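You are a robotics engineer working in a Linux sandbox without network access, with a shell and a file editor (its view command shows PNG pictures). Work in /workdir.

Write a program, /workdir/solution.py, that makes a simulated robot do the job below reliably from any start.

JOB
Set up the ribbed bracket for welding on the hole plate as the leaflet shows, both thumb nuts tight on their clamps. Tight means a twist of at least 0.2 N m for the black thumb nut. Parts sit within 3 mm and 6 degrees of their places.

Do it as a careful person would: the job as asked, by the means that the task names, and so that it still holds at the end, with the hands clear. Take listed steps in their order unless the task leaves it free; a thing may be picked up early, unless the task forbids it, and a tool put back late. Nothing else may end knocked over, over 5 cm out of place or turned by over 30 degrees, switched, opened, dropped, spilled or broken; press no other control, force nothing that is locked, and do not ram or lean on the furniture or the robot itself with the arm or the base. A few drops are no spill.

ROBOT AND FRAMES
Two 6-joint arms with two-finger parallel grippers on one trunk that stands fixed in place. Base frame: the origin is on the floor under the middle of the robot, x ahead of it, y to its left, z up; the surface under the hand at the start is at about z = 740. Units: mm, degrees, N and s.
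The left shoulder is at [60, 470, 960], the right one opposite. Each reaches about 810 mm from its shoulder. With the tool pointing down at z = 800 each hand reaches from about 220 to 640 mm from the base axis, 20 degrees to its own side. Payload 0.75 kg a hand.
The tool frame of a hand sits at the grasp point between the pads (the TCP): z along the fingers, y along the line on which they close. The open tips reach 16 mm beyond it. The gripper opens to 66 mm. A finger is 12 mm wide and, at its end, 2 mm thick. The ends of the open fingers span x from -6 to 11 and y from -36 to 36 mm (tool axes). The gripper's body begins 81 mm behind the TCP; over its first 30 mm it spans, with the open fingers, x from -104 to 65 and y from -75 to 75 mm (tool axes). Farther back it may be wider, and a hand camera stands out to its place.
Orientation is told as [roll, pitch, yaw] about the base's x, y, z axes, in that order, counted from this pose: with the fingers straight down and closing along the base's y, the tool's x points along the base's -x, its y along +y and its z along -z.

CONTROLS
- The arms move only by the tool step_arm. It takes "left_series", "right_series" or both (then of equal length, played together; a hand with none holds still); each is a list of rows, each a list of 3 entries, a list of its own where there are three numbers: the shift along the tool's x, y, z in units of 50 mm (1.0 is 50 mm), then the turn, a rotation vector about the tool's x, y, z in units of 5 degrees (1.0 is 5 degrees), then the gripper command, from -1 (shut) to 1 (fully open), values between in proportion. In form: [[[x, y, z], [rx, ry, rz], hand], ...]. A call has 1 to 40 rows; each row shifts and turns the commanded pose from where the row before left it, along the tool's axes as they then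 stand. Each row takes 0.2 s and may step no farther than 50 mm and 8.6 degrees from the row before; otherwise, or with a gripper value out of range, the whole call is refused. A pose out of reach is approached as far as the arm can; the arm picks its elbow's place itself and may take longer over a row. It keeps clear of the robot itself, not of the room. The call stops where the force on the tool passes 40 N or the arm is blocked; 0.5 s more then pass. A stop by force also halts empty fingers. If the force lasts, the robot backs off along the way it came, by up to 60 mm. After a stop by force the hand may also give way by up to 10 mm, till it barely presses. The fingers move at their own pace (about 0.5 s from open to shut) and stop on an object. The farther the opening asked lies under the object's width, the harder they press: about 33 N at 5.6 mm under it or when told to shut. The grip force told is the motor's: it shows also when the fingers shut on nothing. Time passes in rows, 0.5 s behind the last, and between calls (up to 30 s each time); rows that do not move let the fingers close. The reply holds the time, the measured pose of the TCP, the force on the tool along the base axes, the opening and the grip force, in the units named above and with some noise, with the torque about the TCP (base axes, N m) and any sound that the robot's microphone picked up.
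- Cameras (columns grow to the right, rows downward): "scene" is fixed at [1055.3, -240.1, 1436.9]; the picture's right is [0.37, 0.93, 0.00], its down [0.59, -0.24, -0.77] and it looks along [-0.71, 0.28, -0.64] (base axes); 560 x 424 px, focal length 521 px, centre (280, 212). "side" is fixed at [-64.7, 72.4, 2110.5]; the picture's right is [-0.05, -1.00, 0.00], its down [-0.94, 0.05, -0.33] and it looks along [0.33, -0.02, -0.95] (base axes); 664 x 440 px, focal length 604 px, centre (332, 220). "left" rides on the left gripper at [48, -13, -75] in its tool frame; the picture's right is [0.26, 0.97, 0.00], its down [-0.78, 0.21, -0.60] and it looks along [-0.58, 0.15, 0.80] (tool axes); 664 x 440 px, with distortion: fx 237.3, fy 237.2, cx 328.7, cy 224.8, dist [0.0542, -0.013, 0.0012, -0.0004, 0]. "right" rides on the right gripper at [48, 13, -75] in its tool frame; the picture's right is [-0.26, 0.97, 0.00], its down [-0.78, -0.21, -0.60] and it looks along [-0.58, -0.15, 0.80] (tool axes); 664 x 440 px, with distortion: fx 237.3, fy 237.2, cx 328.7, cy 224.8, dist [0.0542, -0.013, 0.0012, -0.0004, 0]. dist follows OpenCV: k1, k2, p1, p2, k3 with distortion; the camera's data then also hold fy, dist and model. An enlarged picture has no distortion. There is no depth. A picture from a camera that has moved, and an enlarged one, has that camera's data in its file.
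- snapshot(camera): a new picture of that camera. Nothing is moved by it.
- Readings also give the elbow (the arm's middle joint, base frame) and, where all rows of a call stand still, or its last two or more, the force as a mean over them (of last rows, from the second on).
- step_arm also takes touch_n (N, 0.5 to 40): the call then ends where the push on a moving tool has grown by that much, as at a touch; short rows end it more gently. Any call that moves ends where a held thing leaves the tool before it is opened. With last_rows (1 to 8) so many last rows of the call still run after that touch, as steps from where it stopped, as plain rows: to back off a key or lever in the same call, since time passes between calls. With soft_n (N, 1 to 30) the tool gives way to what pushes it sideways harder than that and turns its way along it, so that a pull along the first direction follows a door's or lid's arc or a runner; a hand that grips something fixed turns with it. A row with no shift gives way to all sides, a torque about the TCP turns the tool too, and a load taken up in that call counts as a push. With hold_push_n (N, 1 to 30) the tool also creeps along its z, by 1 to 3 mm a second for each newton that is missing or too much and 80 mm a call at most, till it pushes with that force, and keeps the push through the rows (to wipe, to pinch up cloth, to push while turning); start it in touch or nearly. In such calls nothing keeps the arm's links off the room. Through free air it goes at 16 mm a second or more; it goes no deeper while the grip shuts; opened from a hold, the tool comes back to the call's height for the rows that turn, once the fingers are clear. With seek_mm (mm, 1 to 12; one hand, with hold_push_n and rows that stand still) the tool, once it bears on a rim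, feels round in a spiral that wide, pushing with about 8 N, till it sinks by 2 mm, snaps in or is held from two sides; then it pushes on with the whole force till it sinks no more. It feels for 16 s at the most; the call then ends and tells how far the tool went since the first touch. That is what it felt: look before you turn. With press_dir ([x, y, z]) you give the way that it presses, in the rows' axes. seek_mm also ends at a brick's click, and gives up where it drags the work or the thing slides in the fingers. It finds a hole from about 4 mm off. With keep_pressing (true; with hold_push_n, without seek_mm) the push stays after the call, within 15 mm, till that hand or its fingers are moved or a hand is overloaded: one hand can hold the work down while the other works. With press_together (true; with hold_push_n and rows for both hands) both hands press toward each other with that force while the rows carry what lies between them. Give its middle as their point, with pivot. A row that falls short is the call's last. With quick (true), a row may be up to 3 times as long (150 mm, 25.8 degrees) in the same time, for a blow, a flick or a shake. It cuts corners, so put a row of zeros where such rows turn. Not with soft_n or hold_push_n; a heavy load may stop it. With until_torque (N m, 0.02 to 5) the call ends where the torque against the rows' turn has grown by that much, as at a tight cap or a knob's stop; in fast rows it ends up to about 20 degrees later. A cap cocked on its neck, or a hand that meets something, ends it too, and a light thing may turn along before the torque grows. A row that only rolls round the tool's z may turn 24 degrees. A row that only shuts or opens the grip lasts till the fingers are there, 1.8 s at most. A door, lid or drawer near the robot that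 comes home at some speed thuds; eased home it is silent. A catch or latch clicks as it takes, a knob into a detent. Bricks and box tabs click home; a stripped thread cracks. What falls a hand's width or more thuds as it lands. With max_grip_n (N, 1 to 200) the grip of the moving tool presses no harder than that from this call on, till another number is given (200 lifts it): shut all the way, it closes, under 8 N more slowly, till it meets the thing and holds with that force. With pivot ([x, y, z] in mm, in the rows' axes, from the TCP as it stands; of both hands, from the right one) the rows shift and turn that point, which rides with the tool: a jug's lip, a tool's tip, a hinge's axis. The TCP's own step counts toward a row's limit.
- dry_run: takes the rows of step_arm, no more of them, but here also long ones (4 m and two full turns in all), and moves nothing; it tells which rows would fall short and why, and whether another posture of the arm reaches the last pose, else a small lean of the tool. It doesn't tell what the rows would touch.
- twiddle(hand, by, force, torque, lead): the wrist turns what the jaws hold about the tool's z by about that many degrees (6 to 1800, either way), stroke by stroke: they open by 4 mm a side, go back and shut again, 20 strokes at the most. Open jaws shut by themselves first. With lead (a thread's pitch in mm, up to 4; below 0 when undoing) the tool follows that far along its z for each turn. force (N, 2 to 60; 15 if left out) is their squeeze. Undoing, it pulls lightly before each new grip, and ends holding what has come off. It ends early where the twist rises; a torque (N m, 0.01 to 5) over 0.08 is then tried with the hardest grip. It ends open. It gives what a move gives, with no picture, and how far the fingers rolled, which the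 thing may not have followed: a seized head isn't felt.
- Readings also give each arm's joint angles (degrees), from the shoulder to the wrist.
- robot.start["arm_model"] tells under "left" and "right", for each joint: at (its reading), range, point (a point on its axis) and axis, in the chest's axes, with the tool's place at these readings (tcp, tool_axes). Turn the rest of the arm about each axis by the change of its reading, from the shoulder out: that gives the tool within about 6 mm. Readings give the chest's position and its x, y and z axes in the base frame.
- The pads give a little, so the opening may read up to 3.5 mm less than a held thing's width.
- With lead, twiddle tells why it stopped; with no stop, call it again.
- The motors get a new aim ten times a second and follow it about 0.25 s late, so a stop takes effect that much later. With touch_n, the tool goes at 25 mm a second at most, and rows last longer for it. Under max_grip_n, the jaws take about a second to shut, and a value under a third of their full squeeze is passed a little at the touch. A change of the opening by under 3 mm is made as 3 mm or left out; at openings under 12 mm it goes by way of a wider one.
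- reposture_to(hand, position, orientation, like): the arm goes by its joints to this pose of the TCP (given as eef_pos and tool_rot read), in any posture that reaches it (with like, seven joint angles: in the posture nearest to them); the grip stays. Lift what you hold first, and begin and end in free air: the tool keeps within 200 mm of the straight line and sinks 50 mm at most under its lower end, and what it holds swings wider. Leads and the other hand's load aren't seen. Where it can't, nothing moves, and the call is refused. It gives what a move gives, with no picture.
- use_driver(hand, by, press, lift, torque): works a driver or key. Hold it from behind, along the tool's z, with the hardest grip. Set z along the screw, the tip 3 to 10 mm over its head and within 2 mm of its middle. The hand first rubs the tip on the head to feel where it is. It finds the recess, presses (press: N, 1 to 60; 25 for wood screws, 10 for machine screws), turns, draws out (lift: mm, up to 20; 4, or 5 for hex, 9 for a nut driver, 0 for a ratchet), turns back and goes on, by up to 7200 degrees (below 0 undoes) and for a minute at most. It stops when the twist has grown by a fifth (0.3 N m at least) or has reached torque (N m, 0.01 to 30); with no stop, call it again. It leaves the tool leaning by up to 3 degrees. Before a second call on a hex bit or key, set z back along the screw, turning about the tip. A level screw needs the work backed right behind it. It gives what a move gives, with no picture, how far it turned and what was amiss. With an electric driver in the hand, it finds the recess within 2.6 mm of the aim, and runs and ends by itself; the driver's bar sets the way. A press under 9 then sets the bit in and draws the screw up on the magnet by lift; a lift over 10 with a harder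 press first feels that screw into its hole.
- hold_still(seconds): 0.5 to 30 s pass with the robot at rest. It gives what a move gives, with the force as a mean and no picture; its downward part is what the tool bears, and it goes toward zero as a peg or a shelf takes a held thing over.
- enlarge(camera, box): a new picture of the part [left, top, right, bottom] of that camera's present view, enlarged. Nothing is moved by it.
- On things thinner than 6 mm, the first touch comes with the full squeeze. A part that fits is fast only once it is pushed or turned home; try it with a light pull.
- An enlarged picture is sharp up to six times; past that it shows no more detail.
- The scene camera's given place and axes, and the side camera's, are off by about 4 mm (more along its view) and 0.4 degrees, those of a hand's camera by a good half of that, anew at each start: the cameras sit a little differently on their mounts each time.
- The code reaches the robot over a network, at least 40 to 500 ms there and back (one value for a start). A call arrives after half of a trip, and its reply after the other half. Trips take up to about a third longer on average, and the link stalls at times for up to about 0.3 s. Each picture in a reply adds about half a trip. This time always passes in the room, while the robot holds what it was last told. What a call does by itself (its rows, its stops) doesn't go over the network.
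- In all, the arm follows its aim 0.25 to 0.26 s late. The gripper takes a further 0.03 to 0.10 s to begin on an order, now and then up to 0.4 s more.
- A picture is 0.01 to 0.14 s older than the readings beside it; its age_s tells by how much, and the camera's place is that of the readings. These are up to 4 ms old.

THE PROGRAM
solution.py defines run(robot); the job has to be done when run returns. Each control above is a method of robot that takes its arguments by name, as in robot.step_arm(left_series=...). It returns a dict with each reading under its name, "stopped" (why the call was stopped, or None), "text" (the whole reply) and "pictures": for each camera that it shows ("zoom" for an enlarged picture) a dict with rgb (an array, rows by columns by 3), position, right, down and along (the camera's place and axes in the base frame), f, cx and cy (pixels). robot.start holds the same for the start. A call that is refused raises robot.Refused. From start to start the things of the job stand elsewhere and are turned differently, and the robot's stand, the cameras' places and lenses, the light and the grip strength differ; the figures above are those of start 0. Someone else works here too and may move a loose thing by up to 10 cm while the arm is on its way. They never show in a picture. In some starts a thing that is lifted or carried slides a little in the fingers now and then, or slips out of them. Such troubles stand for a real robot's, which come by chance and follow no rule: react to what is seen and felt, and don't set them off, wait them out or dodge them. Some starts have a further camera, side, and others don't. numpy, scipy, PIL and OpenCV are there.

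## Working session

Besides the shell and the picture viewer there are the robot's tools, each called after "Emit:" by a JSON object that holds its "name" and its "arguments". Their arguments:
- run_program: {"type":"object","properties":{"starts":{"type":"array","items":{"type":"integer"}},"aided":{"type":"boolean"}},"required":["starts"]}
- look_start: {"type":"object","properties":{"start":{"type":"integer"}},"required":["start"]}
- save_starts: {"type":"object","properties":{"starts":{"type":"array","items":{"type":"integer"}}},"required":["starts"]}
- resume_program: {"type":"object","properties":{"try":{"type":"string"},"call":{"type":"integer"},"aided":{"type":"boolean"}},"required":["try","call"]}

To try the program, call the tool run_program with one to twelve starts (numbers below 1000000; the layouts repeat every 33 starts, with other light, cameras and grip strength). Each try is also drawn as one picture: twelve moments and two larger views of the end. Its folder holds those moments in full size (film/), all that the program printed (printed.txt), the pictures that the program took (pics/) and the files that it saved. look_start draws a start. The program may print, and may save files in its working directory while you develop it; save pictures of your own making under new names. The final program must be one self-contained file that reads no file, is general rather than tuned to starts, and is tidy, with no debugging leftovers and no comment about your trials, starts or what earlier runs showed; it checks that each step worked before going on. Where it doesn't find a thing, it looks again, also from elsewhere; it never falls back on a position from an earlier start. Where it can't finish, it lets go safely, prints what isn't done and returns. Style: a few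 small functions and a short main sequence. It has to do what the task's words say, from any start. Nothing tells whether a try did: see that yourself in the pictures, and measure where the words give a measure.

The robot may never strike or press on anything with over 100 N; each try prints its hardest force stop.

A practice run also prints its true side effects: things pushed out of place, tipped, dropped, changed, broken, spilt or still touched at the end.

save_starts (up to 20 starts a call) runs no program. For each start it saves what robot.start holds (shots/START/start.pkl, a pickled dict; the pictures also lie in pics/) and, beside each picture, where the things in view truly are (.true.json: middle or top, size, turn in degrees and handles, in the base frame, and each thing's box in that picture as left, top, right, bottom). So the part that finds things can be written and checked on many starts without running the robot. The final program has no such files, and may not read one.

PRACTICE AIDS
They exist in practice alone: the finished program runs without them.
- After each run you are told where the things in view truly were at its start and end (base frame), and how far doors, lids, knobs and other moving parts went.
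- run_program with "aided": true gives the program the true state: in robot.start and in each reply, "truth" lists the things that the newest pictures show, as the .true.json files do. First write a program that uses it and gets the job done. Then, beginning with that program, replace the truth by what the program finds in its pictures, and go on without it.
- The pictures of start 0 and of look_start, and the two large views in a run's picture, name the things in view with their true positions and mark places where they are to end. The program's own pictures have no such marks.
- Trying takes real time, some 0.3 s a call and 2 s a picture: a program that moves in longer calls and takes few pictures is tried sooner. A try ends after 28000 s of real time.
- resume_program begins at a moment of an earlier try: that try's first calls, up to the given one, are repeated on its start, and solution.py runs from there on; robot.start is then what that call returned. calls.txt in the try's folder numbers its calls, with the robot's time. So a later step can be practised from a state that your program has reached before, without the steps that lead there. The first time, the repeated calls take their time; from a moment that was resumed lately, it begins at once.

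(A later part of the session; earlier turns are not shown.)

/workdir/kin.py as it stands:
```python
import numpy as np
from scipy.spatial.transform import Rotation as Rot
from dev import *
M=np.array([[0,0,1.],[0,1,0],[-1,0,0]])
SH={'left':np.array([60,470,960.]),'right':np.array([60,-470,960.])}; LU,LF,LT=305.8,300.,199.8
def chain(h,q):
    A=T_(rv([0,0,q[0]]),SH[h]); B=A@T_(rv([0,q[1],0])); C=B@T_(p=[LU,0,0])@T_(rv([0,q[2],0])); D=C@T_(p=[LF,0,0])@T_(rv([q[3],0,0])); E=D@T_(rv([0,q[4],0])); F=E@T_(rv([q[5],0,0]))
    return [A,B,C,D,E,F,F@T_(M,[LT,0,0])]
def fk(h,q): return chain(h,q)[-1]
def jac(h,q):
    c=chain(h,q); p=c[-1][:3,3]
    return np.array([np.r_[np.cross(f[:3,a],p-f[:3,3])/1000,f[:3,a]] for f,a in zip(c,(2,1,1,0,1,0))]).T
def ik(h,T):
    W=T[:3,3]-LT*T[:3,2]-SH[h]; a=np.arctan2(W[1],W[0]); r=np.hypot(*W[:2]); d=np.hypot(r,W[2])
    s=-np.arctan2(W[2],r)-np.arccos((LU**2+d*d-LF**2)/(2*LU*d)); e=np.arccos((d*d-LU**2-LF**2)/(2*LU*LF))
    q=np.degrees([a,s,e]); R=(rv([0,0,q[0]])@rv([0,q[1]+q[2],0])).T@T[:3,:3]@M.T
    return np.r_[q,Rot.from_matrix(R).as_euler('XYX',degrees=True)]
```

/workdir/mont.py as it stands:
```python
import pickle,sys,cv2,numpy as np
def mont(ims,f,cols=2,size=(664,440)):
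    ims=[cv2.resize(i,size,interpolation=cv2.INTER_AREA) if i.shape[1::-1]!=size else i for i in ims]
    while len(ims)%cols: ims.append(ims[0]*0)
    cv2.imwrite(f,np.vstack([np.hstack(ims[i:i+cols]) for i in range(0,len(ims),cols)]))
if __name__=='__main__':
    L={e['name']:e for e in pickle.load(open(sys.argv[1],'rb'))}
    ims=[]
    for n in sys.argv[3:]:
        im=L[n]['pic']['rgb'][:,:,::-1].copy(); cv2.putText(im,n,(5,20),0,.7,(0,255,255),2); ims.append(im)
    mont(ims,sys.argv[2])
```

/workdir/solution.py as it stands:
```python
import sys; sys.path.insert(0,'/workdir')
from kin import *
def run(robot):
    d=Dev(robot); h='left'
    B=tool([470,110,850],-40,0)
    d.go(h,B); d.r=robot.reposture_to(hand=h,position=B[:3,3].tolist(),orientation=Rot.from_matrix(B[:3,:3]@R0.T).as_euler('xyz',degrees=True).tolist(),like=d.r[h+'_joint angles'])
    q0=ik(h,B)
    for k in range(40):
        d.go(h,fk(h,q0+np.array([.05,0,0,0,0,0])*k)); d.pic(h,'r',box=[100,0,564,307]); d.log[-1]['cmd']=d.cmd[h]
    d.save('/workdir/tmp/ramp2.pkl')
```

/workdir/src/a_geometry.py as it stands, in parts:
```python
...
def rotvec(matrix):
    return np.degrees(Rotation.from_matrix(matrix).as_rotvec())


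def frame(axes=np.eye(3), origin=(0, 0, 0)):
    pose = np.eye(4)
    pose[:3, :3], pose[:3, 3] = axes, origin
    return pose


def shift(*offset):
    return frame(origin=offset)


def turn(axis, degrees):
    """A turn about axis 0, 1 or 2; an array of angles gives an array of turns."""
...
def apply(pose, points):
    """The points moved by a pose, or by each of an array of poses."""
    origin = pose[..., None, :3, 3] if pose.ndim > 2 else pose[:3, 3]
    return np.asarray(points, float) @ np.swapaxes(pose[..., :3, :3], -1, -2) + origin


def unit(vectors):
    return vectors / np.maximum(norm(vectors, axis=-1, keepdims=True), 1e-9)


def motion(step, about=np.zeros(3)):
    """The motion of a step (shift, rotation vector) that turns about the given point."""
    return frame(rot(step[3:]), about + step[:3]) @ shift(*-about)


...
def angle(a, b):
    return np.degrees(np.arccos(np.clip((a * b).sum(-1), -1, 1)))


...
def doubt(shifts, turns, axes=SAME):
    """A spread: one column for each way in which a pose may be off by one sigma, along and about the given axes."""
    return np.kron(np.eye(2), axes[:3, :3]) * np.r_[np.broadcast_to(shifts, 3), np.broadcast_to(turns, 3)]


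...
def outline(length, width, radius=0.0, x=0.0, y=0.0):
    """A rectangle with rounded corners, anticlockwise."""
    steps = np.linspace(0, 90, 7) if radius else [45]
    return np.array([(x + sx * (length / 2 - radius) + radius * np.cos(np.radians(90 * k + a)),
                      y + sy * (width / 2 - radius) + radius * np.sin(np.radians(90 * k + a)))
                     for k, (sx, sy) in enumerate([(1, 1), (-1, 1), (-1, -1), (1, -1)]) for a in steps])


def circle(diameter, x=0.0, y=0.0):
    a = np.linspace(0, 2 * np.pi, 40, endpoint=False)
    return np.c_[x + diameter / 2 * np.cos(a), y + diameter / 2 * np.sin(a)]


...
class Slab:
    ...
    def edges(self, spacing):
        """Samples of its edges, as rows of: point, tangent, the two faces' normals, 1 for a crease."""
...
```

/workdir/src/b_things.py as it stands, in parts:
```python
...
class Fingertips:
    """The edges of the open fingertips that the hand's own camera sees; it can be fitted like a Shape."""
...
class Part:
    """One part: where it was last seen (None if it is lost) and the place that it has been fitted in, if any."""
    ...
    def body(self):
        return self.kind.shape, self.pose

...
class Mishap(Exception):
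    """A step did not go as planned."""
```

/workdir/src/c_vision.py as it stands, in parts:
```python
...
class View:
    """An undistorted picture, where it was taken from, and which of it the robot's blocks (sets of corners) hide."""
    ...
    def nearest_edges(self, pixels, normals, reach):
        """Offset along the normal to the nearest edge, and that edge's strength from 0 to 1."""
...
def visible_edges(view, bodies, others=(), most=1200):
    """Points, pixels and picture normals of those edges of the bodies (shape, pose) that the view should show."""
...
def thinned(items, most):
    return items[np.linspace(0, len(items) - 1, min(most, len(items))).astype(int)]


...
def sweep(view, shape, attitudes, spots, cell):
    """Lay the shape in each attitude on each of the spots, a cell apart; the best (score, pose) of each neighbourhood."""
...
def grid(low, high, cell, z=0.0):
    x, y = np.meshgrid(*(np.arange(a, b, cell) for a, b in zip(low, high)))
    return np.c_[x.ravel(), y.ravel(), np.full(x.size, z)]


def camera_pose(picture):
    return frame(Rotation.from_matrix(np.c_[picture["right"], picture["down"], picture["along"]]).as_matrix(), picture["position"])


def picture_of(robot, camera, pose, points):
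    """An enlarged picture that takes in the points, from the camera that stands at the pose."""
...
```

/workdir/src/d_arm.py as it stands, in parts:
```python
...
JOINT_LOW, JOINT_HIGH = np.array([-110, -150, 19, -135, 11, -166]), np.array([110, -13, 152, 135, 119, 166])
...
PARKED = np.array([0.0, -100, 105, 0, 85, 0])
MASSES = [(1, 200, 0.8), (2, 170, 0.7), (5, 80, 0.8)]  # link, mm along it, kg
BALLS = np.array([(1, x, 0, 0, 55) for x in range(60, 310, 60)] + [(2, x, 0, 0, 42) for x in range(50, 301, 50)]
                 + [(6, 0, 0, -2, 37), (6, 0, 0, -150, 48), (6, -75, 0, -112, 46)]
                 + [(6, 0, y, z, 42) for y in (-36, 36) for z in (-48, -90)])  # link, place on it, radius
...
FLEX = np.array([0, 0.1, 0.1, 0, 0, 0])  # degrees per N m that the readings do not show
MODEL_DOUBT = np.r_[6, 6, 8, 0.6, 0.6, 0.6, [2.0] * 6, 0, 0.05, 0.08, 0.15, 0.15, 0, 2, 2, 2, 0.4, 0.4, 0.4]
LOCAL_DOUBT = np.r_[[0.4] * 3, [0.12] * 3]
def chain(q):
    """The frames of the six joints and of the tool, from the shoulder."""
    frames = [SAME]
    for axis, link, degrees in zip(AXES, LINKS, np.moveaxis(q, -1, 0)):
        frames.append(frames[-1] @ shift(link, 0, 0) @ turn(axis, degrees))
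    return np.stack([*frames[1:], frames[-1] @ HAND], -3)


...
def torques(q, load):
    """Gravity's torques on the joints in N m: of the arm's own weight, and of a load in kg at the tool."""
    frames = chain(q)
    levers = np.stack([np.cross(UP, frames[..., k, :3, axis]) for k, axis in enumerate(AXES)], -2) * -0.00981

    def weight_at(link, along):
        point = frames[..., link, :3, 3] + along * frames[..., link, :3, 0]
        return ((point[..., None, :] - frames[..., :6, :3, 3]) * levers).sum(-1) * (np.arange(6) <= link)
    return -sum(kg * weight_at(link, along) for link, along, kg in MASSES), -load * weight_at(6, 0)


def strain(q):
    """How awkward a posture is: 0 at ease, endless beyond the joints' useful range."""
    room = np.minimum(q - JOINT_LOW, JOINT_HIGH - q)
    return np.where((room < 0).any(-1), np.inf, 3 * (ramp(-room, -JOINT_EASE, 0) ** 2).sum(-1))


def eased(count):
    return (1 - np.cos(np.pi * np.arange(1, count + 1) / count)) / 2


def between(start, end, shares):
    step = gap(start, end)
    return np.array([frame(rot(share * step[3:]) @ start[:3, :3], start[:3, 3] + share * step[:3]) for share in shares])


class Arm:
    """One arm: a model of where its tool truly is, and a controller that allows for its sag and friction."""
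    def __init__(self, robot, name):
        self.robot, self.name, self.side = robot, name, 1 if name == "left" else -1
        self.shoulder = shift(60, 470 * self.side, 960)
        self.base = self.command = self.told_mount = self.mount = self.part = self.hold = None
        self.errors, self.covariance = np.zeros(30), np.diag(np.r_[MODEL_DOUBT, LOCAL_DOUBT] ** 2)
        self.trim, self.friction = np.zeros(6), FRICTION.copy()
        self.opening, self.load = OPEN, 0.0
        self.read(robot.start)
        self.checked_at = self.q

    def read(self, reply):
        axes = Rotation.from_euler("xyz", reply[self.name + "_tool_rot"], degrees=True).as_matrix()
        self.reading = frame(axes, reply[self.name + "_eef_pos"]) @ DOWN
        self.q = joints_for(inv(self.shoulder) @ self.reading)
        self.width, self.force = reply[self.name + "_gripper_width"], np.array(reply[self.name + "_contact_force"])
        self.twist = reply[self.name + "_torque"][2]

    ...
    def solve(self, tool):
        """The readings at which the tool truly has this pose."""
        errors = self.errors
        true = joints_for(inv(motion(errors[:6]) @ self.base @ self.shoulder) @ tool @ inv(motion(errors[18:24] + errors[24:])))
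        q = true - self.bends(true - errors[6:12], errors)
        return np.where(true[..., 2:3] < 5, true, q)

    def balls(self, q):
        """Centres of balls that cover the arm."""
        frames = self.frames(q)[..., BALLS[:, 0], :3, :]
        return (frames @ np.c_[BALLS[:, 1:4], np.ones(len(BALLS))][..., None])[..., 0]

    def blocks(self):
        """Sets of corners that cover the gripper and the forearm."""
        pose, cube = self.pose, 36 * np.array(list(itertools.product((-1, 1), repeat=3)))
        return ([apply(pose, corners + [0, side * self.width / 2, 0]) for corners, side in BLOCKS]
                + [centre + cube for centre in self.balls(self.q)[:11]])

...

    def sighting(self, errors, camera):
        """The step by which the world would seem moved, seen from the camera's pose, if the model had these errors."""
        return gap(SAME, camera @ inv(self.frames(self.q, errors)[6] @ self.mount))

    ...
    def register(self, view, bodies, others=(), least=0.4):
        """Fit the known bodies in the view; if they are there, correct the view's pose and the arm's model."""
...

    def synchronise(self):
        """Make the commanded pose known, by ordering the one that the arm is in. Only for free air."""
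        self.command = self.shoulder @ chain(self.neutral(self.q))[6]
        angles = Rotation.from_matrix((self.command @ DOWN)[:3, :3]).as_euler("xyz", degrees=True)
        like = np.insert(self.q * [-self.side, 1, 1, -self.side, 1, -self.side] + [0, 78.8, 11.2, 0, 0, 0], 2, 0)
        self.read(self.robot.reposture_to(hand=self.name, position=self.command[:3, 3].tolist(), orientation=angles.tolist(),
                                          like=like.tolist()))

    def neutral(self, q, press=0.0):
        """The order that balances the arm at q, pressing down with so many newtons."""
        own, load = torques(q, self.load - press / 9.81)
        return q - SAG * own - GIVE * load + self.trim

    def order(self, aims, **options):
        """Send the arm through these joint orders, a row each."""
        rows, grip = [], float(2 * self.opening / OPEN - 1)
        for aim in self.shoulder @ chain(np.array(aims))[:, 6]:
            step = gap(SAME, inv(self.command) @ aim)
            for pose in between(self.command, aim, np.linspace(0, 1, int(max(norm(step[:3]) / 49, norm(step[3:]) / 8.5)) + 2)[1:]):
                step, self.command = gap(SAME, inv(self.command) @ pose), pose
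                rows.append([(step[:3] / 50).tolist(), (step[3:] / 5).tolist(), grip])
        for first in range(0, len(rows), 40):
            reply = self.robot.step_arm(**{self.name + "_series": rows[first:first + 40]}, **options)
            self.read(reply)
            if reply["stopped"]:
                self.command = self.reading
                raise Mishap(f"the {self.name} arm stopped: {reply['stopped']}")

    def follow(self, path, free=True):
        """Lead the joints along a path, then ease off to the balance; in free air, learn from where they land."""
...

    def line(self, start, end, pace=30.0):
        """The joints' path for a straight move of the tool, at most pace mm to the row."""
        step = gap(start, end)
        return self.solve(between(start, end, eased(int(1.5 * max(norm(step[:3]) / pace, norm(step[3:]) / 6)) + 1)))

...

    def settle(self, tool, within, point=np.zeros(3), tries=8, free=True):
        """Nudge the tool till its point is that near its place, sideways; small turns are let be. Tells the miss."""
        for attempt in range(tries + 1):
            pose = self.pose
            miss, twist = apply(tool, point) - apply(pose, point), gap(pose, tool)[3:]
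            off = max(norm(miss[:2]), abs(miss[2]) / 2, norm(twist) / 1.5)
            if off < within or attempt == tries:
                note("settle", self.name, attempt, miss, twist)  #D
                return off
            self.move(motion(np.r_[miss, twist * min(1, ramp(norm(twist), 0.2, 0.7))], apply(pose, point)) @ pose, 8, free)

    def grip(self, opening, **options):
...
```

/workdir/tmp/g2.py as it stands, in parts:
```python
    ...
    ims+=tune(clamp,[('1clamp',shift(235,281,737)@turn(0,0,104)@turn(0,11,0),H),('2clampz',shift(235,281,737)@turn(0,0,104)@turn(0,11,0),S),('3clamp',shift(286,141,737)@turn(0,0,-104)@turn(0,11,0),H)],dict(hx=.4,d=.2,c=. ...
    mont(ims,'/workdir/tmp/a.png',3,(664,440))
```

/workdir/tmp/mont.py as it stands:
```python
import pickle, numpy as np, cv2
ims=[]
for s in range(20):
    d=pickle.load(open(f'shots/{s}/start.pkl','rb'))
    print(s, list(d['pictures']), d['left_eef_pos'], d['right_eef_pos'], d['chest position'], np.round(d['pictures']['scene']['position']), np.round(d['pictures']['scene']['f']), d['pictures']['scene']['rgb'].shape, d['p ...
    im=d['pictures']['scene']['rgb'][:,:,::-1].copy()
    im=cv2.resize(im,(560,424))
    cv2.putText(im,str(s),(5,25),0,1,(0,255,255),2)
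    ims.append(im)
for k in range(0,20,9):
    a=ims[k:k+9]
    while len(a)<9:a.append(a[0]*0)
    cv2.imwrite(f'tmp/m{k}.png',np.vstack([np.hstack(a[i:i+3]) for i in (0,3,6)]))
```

```bash
cd /workdir; python3 - <<'E'
s=open('src/d_arm.py').read()
s=s.replace("return -sum(kg * weight_at(link, along) for link, along, kg in MASSES), -load * weight_at(6, 0)","return sum(kg * weight_at(link, along) for link, along, kg in MASSES), load * weight_at(6, 0)")
s=s.replace("MODEL_DOUBT = np.r_[6, 6, 8, 0.6, 0.6, 0.6,","MODEL_DOUBT = np.r_[8, 8, 8, 0.15, 0.15, 0.6,")
s=s.replace('''def eased(count):
    return (1 - np.cos(np.pi * np.arange(1, count + 1) / count)) / 2


''','''def paced(path, pace):
    """A path of the joints cut into rows of at most pace mm, with a gentle start and stop."""
    tools = chain(path)[:, 6]
    steps = inv(tools[:-1]) @ tools[1:]
    rows = np.maximum(norm(steps[:, :3, 3], axis=1) / pace, norm(rotvec(steps[:, :3, :3]), axis=1) / 6.5)
    lengths = np.r_[0, np.cumsum(rows + 1e-9)]
    count = min(int(lengths[-1]) + 3, int(3 * lengths[-1]) + 1)
    speeds = np.minimum(np.minimum(np.arange(count), np.arange(count)[::-1]) + 1, 3)
    return np.stack([np.interp(np.cumsum(speeds) / speeds.sum() * lengths[-1], lengths, joint) for joint in path.T], 1)


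''')
s=s.replace('''        self.base = self.command = self.told_mount = self.mount = self.part = self.hold = None
''','''        self.base = shift(-500, 0, -765)
        self.command = self.part = self.hold = None
''').replace('''        self.checked_at = self.q

''','''        self.checked_at, self.in_step = self.q, False
        self.mount = self.told_mount = inv(self.reading) @ camera_pose(robot.start["pictures"][name])

''',1)
s=s.replace('''        """Centres of balls that cover the arm."""
        frames = self.frames(q)[..., BALLS[:, 0], :3, :]
        return (frames @ np.c_[BALLS[:, 1:4], np.ones(len(BALLS))][..., None])[..., 0]
''','''        """Centres and radii of balls that cover the arm and what it holds."""
        held = apply(self.hold, thinned(self.part.kind.shape.corners, 16)) if self.part else []
        balls = np.vstack([BALLS, *((6, *point, 12) for point in held)])
        frames = self.frames(q)[..., balls[:, 0].astype(int), :3, :]
        return (frames @ np.c_[balls[:, 1:4], np.ones(len(balls))][..., None])[..., 0], balls[:, 4]
''').replace("self.balls(self.q)[:11]","self.balls(self.q)[0][:11]")
s=s.replace('''    def synchronise(self):
        """Make the commanded pose known, by ordering the one that the arm is in. Only for free air."""
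        self.command = self.shoulder @ chain(self.neutral(self.q))[6]
''','''    def reposture(self, q):
        """Go to a posture through free air; after that the commanded pose is known."""
        self.command, self.in_step = self.shoulder @ chain(self.neutral(q))[6], True
''').replace("like = np.insert(self.q *","like = np.insert(q *")
s=s.replace("self.command = self.reading\n","self.command, self.in_step = self.reading, False\n")
a=s.index("    def line(self"); b=s.index("    def settle(")
s=s[:a]+'''    def line(self, start, end):
        return self.solve(between(start, end, np.linspace(0, 1, 12)))

    def move(self, tool, pace=30.0, free=True):
        """Move the tool in a straight line."""
        path = self.line(self.pose, tool)
        if abs(path - path.clip(JOINT_LOW, JOINT_HIGH)).max() > 6:
            raise Mishap(f"the {self.name} arm cannot reach there")
        self.follow(paced(path, pace), free)

'''+s[b:]
s=s.replace('''    def sighting(self''','''    def find_fingertips(self):
        """Learn how the camera truly sits on the hand, from its own open fingertips."""
        tips = Fingertips()
        view = View(self.picture(apply(self.pose, tips.edges[:, :3] * 1.2)), self.told_mount)
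        found = fit(view, [(tips, SAME)], self.told_mount[:3, 3], doubt(2.5, 0.25))
        note("fingertips", self.name, found, view, [(tips, SAME)])  #D
        self.mount = inv(found.motion) @ self.told_mount
        return found.score > 0.6

    def sighting(self''',1)
open('src/d_arm.py','w').write(s)
E
cat > src/e_cell.py <<'E'


# ---------------------------------------------------------------- the work cell: room, ways and viewpoints

SIGHT = unit(np.array([-0.3, 0, 1]))  # a ray of the hand's camera that passes well clear of the fingers
ATTITUDES = (turn(2, np.arange(0, 360, 15))[:, None, None] @ turn(1, np.arange(1, 82, 10))[:, None]
             @ turn(2, np.arange(0, 360, 30)) @ DOWN).reshape(-1, 4, 4)
BULGES = [np.array([0, -lift - 0.55 * pull, 0.5 * lift + pull, 0, 0.5 * lift - 0.45 * pull, 0])
          for lift in (0, 5, 12, 22) for pull in (0, 15, 40)]


class Relief:
    """The heights of all that stands on the table, on a grid of 1 mm."""
    LOW, SIZE, MARGINS = np.array([-300, -620]), np.array([660, 1240]), (0, 2, 4, 7, 12)

    def __init__(self, bodies):
        heights = np.full(self.SIZE, TABLE, np.float32)
        for x, y, length, width, height in FURNITURE:
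            (x0, x1), (y0, y1) = self.index(outline(length, width, 0, x, y)[[2, 0]])
            heights[x0:x1 + 1, y0:y1 + 1] = TABLE + height
        for shape, pose in bodies:
            points = apply(pose, shape.solid)
            np.maximum.at(heights, self.index(points), points[:, 2] + 0.2)
        self.levels = [cv2.morphologyEx(heights, cv2.MORPH_CLOSE, np.ones((3, 3)))]
        for grow in np.diff(self.MARGINS):
            self.levels.append(cv2.dilate(self.levels[-1], cv2.getStructuringElement(cv2.MORPH_ELLIPSE, (2 * grow + 1,) * 2)))
        self.wide = np.maximum(cv2.dilate(heights, np.ones((81, 81))), 27)

    def index(self, points):
        return tuple(np.moveaxis((points[..., :2] - self.LOW + 0.5).clip(0, self.SIZE - 1).astype(int), -1, 0))

    def height(self, points, level=0):
        return self.levels[level][self.index(points)]

    def room(self, points):
        """How far each point is from the nearest thing, up to 12 mm; below zero inside one."""
        index, inner = self.index(points), (-np.inf, *self.MARGINS)
        return np.min([np.maximum(points[..., 2] - level[index], least + 0.9) for level, least in zip(self.levels, inner)], 0).clip(None, 12)

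    def too_low(self, centres, radii):
        """By how much balls must rise to pass safely over everything."""
        return (self.wide[self.index(centres)] + radii + 3 - centres[..., 2]).max(-1).clip(0)


def into_leaflet(centres, radii=0.0):
    """How deep balls reach into the space where the leaflet may lean."""
    x, y, z = np.moveaxis(centres, -1, 0)
    return (np.min([(x - 160) * 0.866 - (z - TABLE) * 0.5, 300 - abs(y), 260 - z], 0) + radii).max(-1).clip(0)


class Cell:
    """The two arms and all that is known of the parts."""

    def __init__(self, robot):
        self.robot, self.arms = robot, [Arm(robot, "left"), Arm(robot, "right")]
        self.parts = [Part(kind) for kind, places in LEAFLET for _ in places]

    def other(self, arm):
        return self.arms[arm is self.arms[0]]

    def lying(self, *but):
        """The parts that are known to lie or stand somewhere."""
        return [part for part in self.parts if part.pose is not None and part not in (*but, *(arm.part for arm in self.arms))]

    def fixture(self, *but):
        return [(HOLE_PLATE, SAME)] + [part.body for part in self.lying(*but) if part.place is not None]

    def bodies(self, *but):
        return [(HOLE_PLATE, SAME)] + [part.body for part in self.lying(*but)]

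    def too_near(self, arm, q):
        """By how much postures of an arm come too near the other arm."""
        (centres, radii), (others, other_radii) = arm.balls(q), self.other(arm).balls(self.other(arm).q)
        return (radii[:, None] + other_radii + 20 - norm(centres[..., None, :] - others, axis=-1)).max((-1, -2)).clip(0)

    def way(self, arm, tool):
        """A path up, across and down to a pose of the tool, and by how much it crowds the other arm."""
        relief, shares = Relief(self.bodies()), np.linspace(0, 1, 25)[:, None]
        rise, fall = (arm.line(pose, shift(0, 0, relief.too_low(*arm.balls(arm.solve(pose)))) @ pose) for pose in (arm.pose, tool))
        arcs = np.array([rise[-1] + shares * (fall[-1] - rise[-1]) + np.sin(np.pi * shares) * bulge for bulge in BULGES])
        arcs = arcs.clip(JOINT_LOW - 5, JOINT_HIGH + 5)
        balls, near = arm.balls(arcs), self.too_near(arm, arcs)
        best = np.argmin((relief.too_low(*balls) + into_leaflet(*balls) + near).sum(1) + norm(BULGES, axis=1))
        return np.vstack([rise, arcs[best], fall[::-1]]).clip(JOINT_LOW - 5, JOINT_HIGH + 5), near[best].max()

    def travel(self, arm, tool, polite=False):
        """Bring the tool to a pose; an idle arm in the way is parked first, unless this one is to be polite."""
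        path, crowding = self.way(arm, tool)
        if crowding > 0 and not polite:
            self.park(self.other(arm))
            path, _ = self.way(arm, tool)
        if not arm.in_step:
            arm.follow(paced(path[:12], 30), free=False)
            arm.reposture(path[11])
            path = path[11:]
        arm.follow(paced(path, 45 if arm.part is None else 35))

    def park(self, arm):
        if abs(arm.q - PARKED).max() > 3:
            self.travel(arm, arm.frames(PARKED)[6], polite=True)

    def viewpoint(self, arm, target, distances, dislike):
        """A pose of the tool from which its camera sees the target, or None; dislike(rays, postures) ranks them."""
        tools, rays = np.repeat(ATTITUDES, len(distances), 0), np.repeat(ATTITUDES[:, :3, :3] @ SIGHT, len(distances), 0)
        further = np.tile(distances, len(ATTITUDES))
        tools[:, :3, 3] = target - tools[:, :3, :3] @ arm.mount[:3, 3] - further[:, None] * rays
        q = arm.solve(tools)
        cost = strain(q) + dislike(rays, q) + abs(further - distances[0]) / 60 + abs(q - arm.q).max(1) / 60
        best = np.argsort(cost)[:min(np.isfinite(cost).sum(), 600)]
        balls = arm.balls(q[best])
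        clear = Relief(self.bodies()).too_low(*balls) + into_leaflet(balls[0], balls[1] + 15) + self.too_near(arm, q[best]) == 0
        return tools[best[clear][0]] if clear.any() else None

    def look(self, arm, points):
        """A view of the points from where the hand is."""
        picture = arm.picture(points)
        return View(picture, arm.pose @ arm.mount, arm.blocks()[:len(FINGER_BLOCKS)] + self.other(arm).blocks())

    def go_and_look(self, arm, points, distances, dislike):
        tool = self.viewpoint(arm, points.mean(0), distances, dislike)
        if tool is None:
            return None
        self.travel(arm, tool)
        return self.look(arm, points)


def looking_down(rays, q):
    return angle(rays, -UP) / 10


def looking_along(way, roll=None):
    return lambda rays, q: angle(rays, unit(np.array(way))) / 8 + (0 if roll is None else abs(q[:, 5] - roll) / 20)


# ---------------------------------------------------------------- finding the station and learning the arms

def station_views(cell, area):
    """Views in the base frame and how far off they may be: from the fixed cameras first, then from the hands."""
    for camera in ("scene", "side"):
        if camera in cell.robot.start["pictures"]:
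            pose = camera_pose(cell.robot.start["pictures"][camera])
            yield View(picture_of(cell.robot, camera, pose, area), pose), doubt(6, (0.5, 0.5, 3))
    for arm in cell.arms:
        view = cell.go_and_look(arm, apply(arm.base, area), (420, 480), looking_down)
        cell.park(arm)
        if view:
            view.pose = inv(arm.base) @ view.pose
            yield view, doubt(15, 3)


def find_station(cell):
    """Find the hole plate roughly, and so the station's frame."""
    spots = grid((380, -220), (660, 180), 8, 765)
    for view, spread in station_views(cell, np.c_[outline(420, 690, 0, 520, -20), [765] * 4]):
        guesses = [pose for _, pose in sweep(view, HOLE_PLATE, turn(2, np.arange(-12, 13, 4)), spots, 8)[:4]]
        found, guess = max(((fit(view, [(HOLE_PLATE, g)], g[:3, 3], spread), g) for g in guesses), key=lambda pair: pair[0].score)
        note("station", "", found, view, [(HOLE_PLATE, guess)])  #D
        if found.score > 0.42:
            pose = found.motion @ guess
            for arm in cell.arms:
                arm.base = inv(shift(*pose[:3, 3]) @ turn(2, rotvec(pose[:3, :3])[2]))
            return
    raise Mishap("the hole plate was not found")


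def calibrate(cell, arm):
    """Learn the arm's errors by looking at the hole plate from several sides."""
    side, seen = -arm.side, 0
    looks = [((0.2, 0.2 * side, -1), None, 300), ((0.3, 0.3 * side, -1), 80 * side, 240), ((0.4, side, -0.7), None, 330),
             ((1, 0.1 * side, -0.8), -70 * side, 260), ((0.1, 0.5 * side, -1), -150 * side, 230),
             ((0.5, 0.5 * side, -1), None, 200), ((0.3, 0, -1), None, 380), ((0, 0.6 * side, -1), None, 380)]
    for way, roll, distance in looks:
        distances = (distance, distance + 60, distance + 120) if seen else (360, 420)
        view = cell.go_and_look(arm, HOLE_PLATE.corners * (1.05 if seen else 1.3), distances, looking_along(way, roll))
        seen += bool(view and arm.register(view, cell.fixture()))
        if seen == 6:
            break
    if seen < 3:
        raise Mishap(f"the {arm.name} hand's camera does not make out the hole plate")


def wake_up(cell):
    for arm in cell.arms:
        arm.reposture(PARKED)
        arm.grip(OPEN)
        for waist in (10, 20, -10, 0):
            if arm.find_fingertips():
                break
            arm.reposture(PARKED + [waist * arm.side, 0, 0, 0, -waist, 0])
    find_station(cell)


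def survey_views(cell, arm):
    """Views from above that cover the arm's half of the table."""
    for x, y in ((-170, 120), (-170, 370), (0, 370), (160, 370), (140, 120)):
        view = cell.go_and_look(arm, np.c_[outline(210, 290, 0, x, y * arm.side), [TABLE] * 4], (330, 400, 480), looking_down)
        if view:
            yield view
E
cat > src/z_debug.py <<'E'


# ================================================================ development only
import os, pickle, time, traceback
LOG, TRACE, DEV = [], [], dict(n=0, robot=None, draw=True)


def say(*a):
    r = DEV["robot"]
    text = " ".join(np.array2string(np.asarray(x), precision=2, suppress_small=True, max_line_width=200).replace("\n", "") if isinstance(x, np.ndarray)
                    else f"{x:.2f}" if isinstance(x, float) else str(x) for x in a)
    with open("log.txt", "a") as f:
        f.write(f"[{r.calls if r else 0} t{r.t if r else 0:.0f} cpu{time.process_time():.0f}] {text}\n")


def overlay(view, bodies, others=()):
    im = view.rgb[:, :, ::-1].copy()
    im[view.clear == 0] = im[view.clear == 0] * 0.75 + np.array([40, 0, 0])
    state = RANDOM.bit_generator.state
    pts, px, n = visible_edges(view, bodies, others, 900)
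    RANDOM.bit_generator.state = state
    if len(px):
        o, s = view.nearest_edges(px, n, 2.0)
        for p, oo, ss in zip(px, o, s):
            cv2.circle(im, tuple((p * 16).astype(int)), 9, (0, 255, 0) if ss > .3 and abs(oo) < .8 else (255, 0, 255), -1, cv2.LINE_AA, 4)
    return im


def note(what, *a):
    if len(a) > 2 and isinstance(a[1], Fit):
        name, found, view, bodies, *others = a
        DEV["n"] += 1
        say(what, name, f"#{DEV['n']} score {found.score:.2f} n{found.count}", found.spread @ found.step)
        if DEV["draw"]:
            im = overlay(view, [(s, found.motion @ p) for s, p in bodies], others[0] if others else ())
            cv2.putText(im, f"{DEV['n']} {what} {name} {found.score:.2f}", (5, 18), 0, .6, (0, 255, 255), 2)
            os.makedirs("ov", exist_ok=True)
            cv2.imwrite(f"ov/{DEV['n']:03d}.jpg", im, [cv2.IMWRITE_JPEG_QUALITY, 88])
    else:
        say(what, *a)


def trace(arm, before, path, way, aim, free):
    TRACE.append(dict(arm=arm.name, before=before, path=path, way=way, aim=aim, free=free, q=arm.q, load=arm.load, trim=arm.trim.copy(),
                      friction=arm.friction.copy(), force=arm.force, t=DEV["robot"].t))


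class Recorder:
    """Passes calls on and keeps the replies, so that a try can be replayed without the robot."""

    def __init__(self, robot, calls=0):
        self.inner, self.start, self.Refused, self.calls, self.t, self.truth = robot, robot.start, robot.Refused, calls, 0, None
        self.file = open("replies.pkl", "wb")
        self.keep("start", {}, robot.start)

    def keep(self, name, args, reply):
        slim = dict(reply)
        slim["pictures"] = {k: dict(p, rgb=cv2.imencode(".png", p["rgb"], [cv2.IMWRITE_PNG_COMPRESSION, 1])[1]) for k, p in reply.get("pictures", {}).items()}
        pickle.dump((name, args, slim), self.file)
        self.file.flush()
        self.t = reply.get("t", self.t)
        self.truth = reply.get("truth") or self.truth

    def __getattr__(self, name):
        def call(**args):
            reply = getattr(self.inner, name)(**args)
            self.calls += 1
            self.keep(name, args, reply)
            if reply.get("stopped"):
                say("STOPPED", name, reply["stopped"])
            for line in reply.get("text", "").splitlines():
                if "sound" in line or "heard" in line:
                    say("SOUND", line)
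            return reply
        return call


def develop(body):
    def run(robot):
        DEV["robot"] = robot = Recorder(robot)
        try:
            body(robot)
        except Exception:
            say(traceback.format_exc())
            print(traceback.format_exc()[-600:])
        pickle.dump(TRACE, open("trace.pkl", "wb"))
        say("end")
    return run
E
cat > build.py <<'E'
"""build.py [final | EXPERIMENT.py]"""
import glob, sys, re
arg = sys.argv[1] if len(sys.argv) > 1 else None
files = sorted(glob.glob('/workdir/src/*.py'))
if arg == 'final':
    text = ''.join(open(f).read() for f in files if 'z_debug' not in f)
    text = ''.join(l for l in text.splitlines(True) if not l.rstrip().endswith('#D'))
else:
    text = ''.join(open(f).read() for f in files) + (open(arg).read() if arg else '') + '\n\nrun = develop(run)\n'
open('/workdir/solution.py', 'w').write(text)
print(len(text.splitlines()), 'lines')
E
mkdir -p exp; cat > exp/survey.py <<'E'

def run(robot):
    cell = Cell(robot)
    wake_up(cell)
    views = []
    for arm in cell.arms:
        say("mount", gap(arm.told_mount, arm.mount))
        calibrate(cell, arm)
        say("errors", arm.errors)
        for v in survey_views(cell, arm):
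            views.append(dict(pic=dict(rgb=v.rgb, f=v.f, cx=v.centre[0] + .5, cy=v.centre[1] + .5), pose=v.pose, clear=v.clear, truth=robot.truth))
        p = arm.picture(HOLE_PLATE.corners); r = robot.hold_still(seconds=0.5); arm.read(r)
        say("told mount check", gap(arm.told_mount, inv(arm.reading) @ camera_pose(p)))
        cell.park(arm)
    pickle.dump(dict(views=views, bases=[motion(a.errors[:6]) @ a.base for a in cell.arms]), open("survey.pkl", "wb"))
E
python3 build.py exp/survey.py; python3 -c "import solution"
```

```text
1164 lines
```

Emit:
{"name": "run_program", "arguments": {"starts": [0,1], "aided": true}}

```text
start 0: the program ran to its end; ended at 131 s after 59 calls; force stops 0; side effects: none; picture: runs/016_start0/film.png
truly, at the start (base frame, mm): copper backing plate middle [326.0, -276.0, 752.0], turned -93.0 degrees; bracket foot plate middle [429.0, -237.0, 752.0], turned -91.0 degrees; bracket top plate middle [527.0, -256.0, 753.0], turned -91.0 degrees; bracket web middle [420.0, 360.0, 775.0], turned -90.0 degrees; bracket rib middle [498.0, 426.0, 770.0], turned 0.0 degrees; bracket rib middle [498.0, 382.0, 770.0], turned 0.0 degrees; bracket rib middle [498.0, 338.0, 770.0], turned 0.0 degrees; bracket rib middle [498.0, 294.0, 770.0], turned 0.0 degrees; locating pin middle [228.0, 166.0, 766.0], turned -54.0 degrees; weld boss middle [338.0, 347.0, 750.0], turned -36.0 degrees; strap clamp middle [233.0, 288.0, 747.0], turned -76.0 degrees; locating pin middle [301.0, 48.0, 766.0], turned 130.0 degrees; weld boss middle [558.0, 50.0, 750.0], turned 126.0 degrees; strap clamp middle [270.0, 5.0, 747.0], turned 172.0 degrees; black thumb nut middle [363.0, 268.0, 748.0], turned -171.0 degrees; black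 thumb nut middle [298.0, -61.0, 748.0], turned -66.0 degrees
truly, at the end (base frame, mm): copper backing plate middle [326.0, -276.0, 752.0], turned -93.0 degrees; bracket foot plate middle [429.0, -237.0, 752.0], turned -91.0 degrees; bracket top plate middle [527.0, -256.0, 753.0], turned -91.0 degrees; bracket web middle [420.0, 360.0, 775.0], turned -90.0 degrees; bracket rib middle [498.0, 426.0, 770.0], turned 0.0 degrees; bracket rib middle [498.0, 382.0, 770.0], turned 0.0 degrees; bracket rib middle [498.0, 338.0, 770.0], turned 0.0 degrees; bracket rib middle [498.0, 294.0, 770.0], turned 0.0 degrees; locating pin middle [228.0, 166.0, 766.0], turned -54.0 degrees; weld boss middle [338.0, 347.0, 750.0], turned -36.0 degrees; strap clamp middle [233.0, 288.0, 747.0], turned -76.0 degrees; locating pin middle [301.0, 48.0, 766.0], turned 130.0 degrees; weld boss middle [558.0, 50.0, 750.0], turned 126.0 degrees; strap clamp middle [270.0, 5.0, 747.0], turned 172.0 degrees; black thumb nut middle [363.0, 268.0, 748.0], turned -171.0 degrees; black thumb nut middle [298.0, -61.0, 748.0], turned -66.0 degrees

start 1: the program ran to its end; ended at 111 s after 59 calls; force stops 0; side effects: none; picture: runs/016_start1/film.png
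truly, at the start (base frame, mm): copper backing plate middle [388.0, -476.0, 752.0], turned -81.0 degrees; bracket foot plate middle [523.0, -470.0, 752.0], turned -92.0 degrees; bracket top plate middle [724.0, -443.0, 743.0], turned -72.0 degrees; bracket web middle [520.0, 160.0, 775.0], turned -90.0 degrees; bracket rib middle [598.0, 226.0, 770.0], turned 0.0 degrees; bracket rib middle [598.0, 182.0, 770.0], turned 0.0 degrees; bracket rib middle [598.0, 138.0, 770.0], turned 0.0 degrees; bracket rib middle [598.0, 94.0, 770.0], turned 0.0 degrees; locating pin middle [310.0, 25.0, 766.0], turned -117.0 degrees; weld boss middle [548.0, 269.0, 750.0], turned 24.0 degrees; strap clamp middle [360.0, -190.0, 747.0], turned 128.0 degrees; locating pin middle [472.0, 66.0, 766.0], turned 62.0 degrees; weld boss middle [471.0, 226.0, 751.0], turned 86.0 degrees; strap clamp middle [322.0, 176.0, 747.0], turned 83.0 degrees; black thumb nut middle [638.0, -38.0, 748.0], turned -174.0 degrees; black thumb nut middle [362.0, -39.0, 748.0], turned -129.0 degrees
truly, at the end (base frame, mm): copper backing plate middle [388.0, -476.0, 752.0], turned -81.0 degrees; bracket foot plate middle [523.0, -470.0, 752.0], turned -92.0 degrees; bracket top plate middle [724.0, -443.0, 743.0], turned -72.0 degrees; bracket web middle [520.0, 160.0, 775.0], turned -90.0 degrees; bracket rib middle [598.0, 226.0, 770.0], turned 0.0 degrees; bracket rib middle [598.0, 182.0, 770.0], turned 0.0 degrees; bracket rib middle [598.0, 138.0, 770.0], turned 0.0 degrees; bracket rib middle [598.0, 94.0, 770.0], turned 0.0 degrees; locating pin middle [310.0, 25.0, 766.0], turned -117.0 degrees; weld boss middle [548.0, 269.0, 750.0], turned 24.0 degrees; strap clamp middle [360.0, -190.0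, 747.0], turned 128.0 degrees; locating pin middle [472.0, 66.0, 766.0], turned 62.0 degrees; weld boss middle [471.0, 226.0, 751.0], turned 86.0 degrees; strap clamp middle [322.0, 176.0, 747.0], turned 83.0 degrees; black thumb nut middle [638.0, -38.0, 748.0], turned -174.0 degrees; black thumb nut middle [362.0, -39.0, 748.0], turned -129.0 degrees
```

```bash
cd /workdir; cat runs/016_start0/log.txt; cat runs/016_start1/log.txt; ls runs/016_start0
cat > ov.py <<'E'
"""ov.py RUN n n n ... -> tmp/a.png"""
import sys,cv2,glob
from mont import mont
d=glob.glob('/workdir/runs/'+sys.argv[1].replace('_','_start'))[0]
ns=[]
for a in sys.argv[2:]:
    ns+=list(range(int(a.split('-')[0]),int(a.split('-')[1])+1)) if '-' in a else [int(a)]
ims=[cv2.imread(f'{d}/ov/{n:03d}.jpg') for n in ns]
mont([i for i in ims if i is not None],'/workdir/tmp/a.png',1 if len(ims)==1 else 2 if len(ims)<=4 else 3)
E
python3 ov.py 016_0 1-9
```

```text
[3 t2 cpu1] fingertips left #1 score 0.92 n184 [-0.77 -0.3   0.12  0.16  0.15 -0.19]
[6 t6 cpu1] fingertips right #2 score 0.87 n184 [-3.44 -0.44  2.74  0.06  0.07  0.17]
[7 t6 cpu2] station  #3 score 0.64 n1200 [-6.83  4.26 -8.12 -0.06 -0.44  4.09]
[7 t6 cpu2] mount [ 0.77  0.3  -0.12 -0.16 -0.15  0.19]
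[9 t11 cpu2] register left #4 score 0.67 n1200 [-7.32 -8.16  1.85 -1.37  2.09  1.57]
[11 t17 cpu2] register left #5 score 0.68 n1200 [-3.35  2.81  0.32  0.04  0.65  0.19]
[13 t21 cpu3] register left #6 score 0.67 n1200 [ 1.38 -1.43  1.98 -0.24 -0.19  0.14]
[16 t31 cpu3] register left #7 score 0.67 n1200 [-1.31 -2.97  1.08 -0.3   0.45 -0.05]
[18 t36 cpu3] register left #8 score 0.64 n1174 [-0.69  0.44 -1.13  0.21 -0.03  0.01]
[20 t41 cpu4] register left #9 score 0.63 n868 [-0.77  0.31  0.11 -0.11  0.13 -0.17]
[20 t41 cpu4] errors [-1.95 -0.39 -7.73  0.15 -0.23  0.05 -0.43 -0.16  0.15  2.48  0.15  1.39  0.   -0.06 -0.1   0.   -0.04  0.    0.65 -1.21  0.08  0.08  0.18  0.05 -0.28  0.09 -0.   -0.07  0.04 -0.07]
[32 t62 cpu4] told mount check [-1.56  0.56  0.51 -0.11 -0.07  0.07]
[33 t69 cpu4] mount [ 3.45  0.43 -2.74 -0.06 -0.07 -0.17]
[35 t73 cpu5] register right #10 score 0.61 n1200 [-2.48 -3.73 -2.73 -0.54  0.99  0.47]
[37 t76 cpu5] register right #11 score 0.59 n1200 [-0.69 -2.5  -1.74  0.15 -0.   -0.03]
[39 t81 cpu5] register right #12 score 0.55 n1200 [ 1.75  0.7   1.72  0.17  0.18 -0.19]
[42 t91 cpu6] register right #13 score 0.61 n1200 [ 0.32  1.61 -0.25 -0.06 -0.15  0.3 ]
[44 t95 cpu6] register right #14 score 0.61 n1105 [-0.27 -0.97  0.1   0.01 -0.1  -0.08]
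[46 t100 cpu6] register right #15 score 0.53 n1164 [ 0.   -0.01 -0.15  0.06  0.18  0.05]
[46 t100 cpu6] errors [-0.59  2.82 -9.75  0.01  0.04 -0.09  0.43 -0.74  0.16 -0.94  0.04  0.94  0.   -0.06 -0.04  0.05 -0.    0.    0.54  0.27  0.09  0.07  0.01  0.04 -0.06 -0.03  0.01  0.06  0.02  0.01]
[58 t123 cpu7] told mount check [-0.87 -0.37  0.13 -0.16  0.03 -0.06]
[59 t131 cpu7] end
[3 t2 cpu1] fingertips left #1 score 0.94 n184 [1.38 1.05 1.29 0.01 0.05 0.06]
[6 t6 cpu1] fingertips right #2 score 0.87 n184 [-0.31  2.41 -1.63  0.04  0.1  -0.01]
[7 t6 cpu2] station  #3 score 0.71 n1200 [ 1.31  1.73  0.26  0.33  0.23 -0.21]
[7 t6 cpu2] mount [-1.38 -1.05 -1.29 -0.01 -0.05 -0.06]
[9 t11 cpu2] register left #4 score 0.66 n1200 [-0.93  0.66 -5.45 -2.02  2.93  3.8 ]
[11 t14 cpu2] register left #5 score 0.65 n1200 [-0.83  1.65 -1.59  0.01 -0.05  0.04]
[13 t18 cpu3] register left #6 score 0.66 n1200 [ 2.3   0.94 -0.57  0.39 -0.08  0.47]
[16 t28 cpu3] register left #7 score 0.70 n1200 [-0.83 -1.19 -0.58  0.01 -0.34 -0.2 ]
[18 t31 cpu3] register left #8 score 0.70 n1200 [ 0.38  0.63 -0.41  0.19  0.06 -0.08]
[20 t34 cpu3] register left #9 score 0.69 n1005 [ 0.25 -0.1   0.5  -0.16 -0.13 -0.  ]
[20 t34 cpu4] errors [ 5.88 -2.67 -3.48 -0.04  0.12 -0.29 -0.96 -0.69 -0.51  2.7   1.92  1.69  0.   -0.05 -0.04  0.09 -0.05  0.    1.15  0.98  0.54  0.11  0.02  0.07 -0.16  0.02 -0.01  0.07 -0.06 -0.03]
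[32 t50 cpu4] told mount check [-1.18 -2.16 -0.43 -0.03 -0.03 -0.02]
[33 t58 cpu4] mount [ 0.3  -2.41  1.63 -0.04 -0.1   0.01]
[35 t61 cpu5] register right #10 score 0.61 n1200 [-7.08 12.52 -0.34  2.66  0.67  2.22]
[37 t65 cpu5] register right #11 score 0.63 n1200 [ 0.01 -2.22 -0.3  -0.09  0.15 -0.3 ]
[39 t68 cpu5] register right #12 score 0.63 n1200 [ 2.72  0.07  1.27  0.06 -0.66 -0.45]
[42 t80 cpu6] register right #13 score 0.64 n1200 [-0.22  2.17  1.41  0.07  0.08  0.33]
[44 t83 cpu6] register right #14 score 0.63 n1122 [ 0.02 -0.56 -0.47  0.   -0.06 -0.02]
[46 t87 cpu6] register right #15 score 0.61 n962 [-0.1   0.09 -0.01  0.11  0.18  0.07]
[46 t87 cpu6] errors [ 0.58  3.54  0.22 -0.16 -0.07 -0.1   0.78 -0.39 -0.19 -3.17  0.44  3.26  0.   -0.02 -0.08  0.06 -0.04  0.    0.37  0.61  0.31  0.03  0.1   0.13 -0.04 -0.03  0.02  0.05  0.05 -0.  ]
[58 t105 cpu7] told mount check [-0.42 -1.05  0.02 -0.04  0.04  0.04]
[59 t111 cpu7] end
calls.txt
film
film.png
log.txt
ov
pics
printed.txt
replies.pkl
solution.py
survey.pkl
trace.pkl
```

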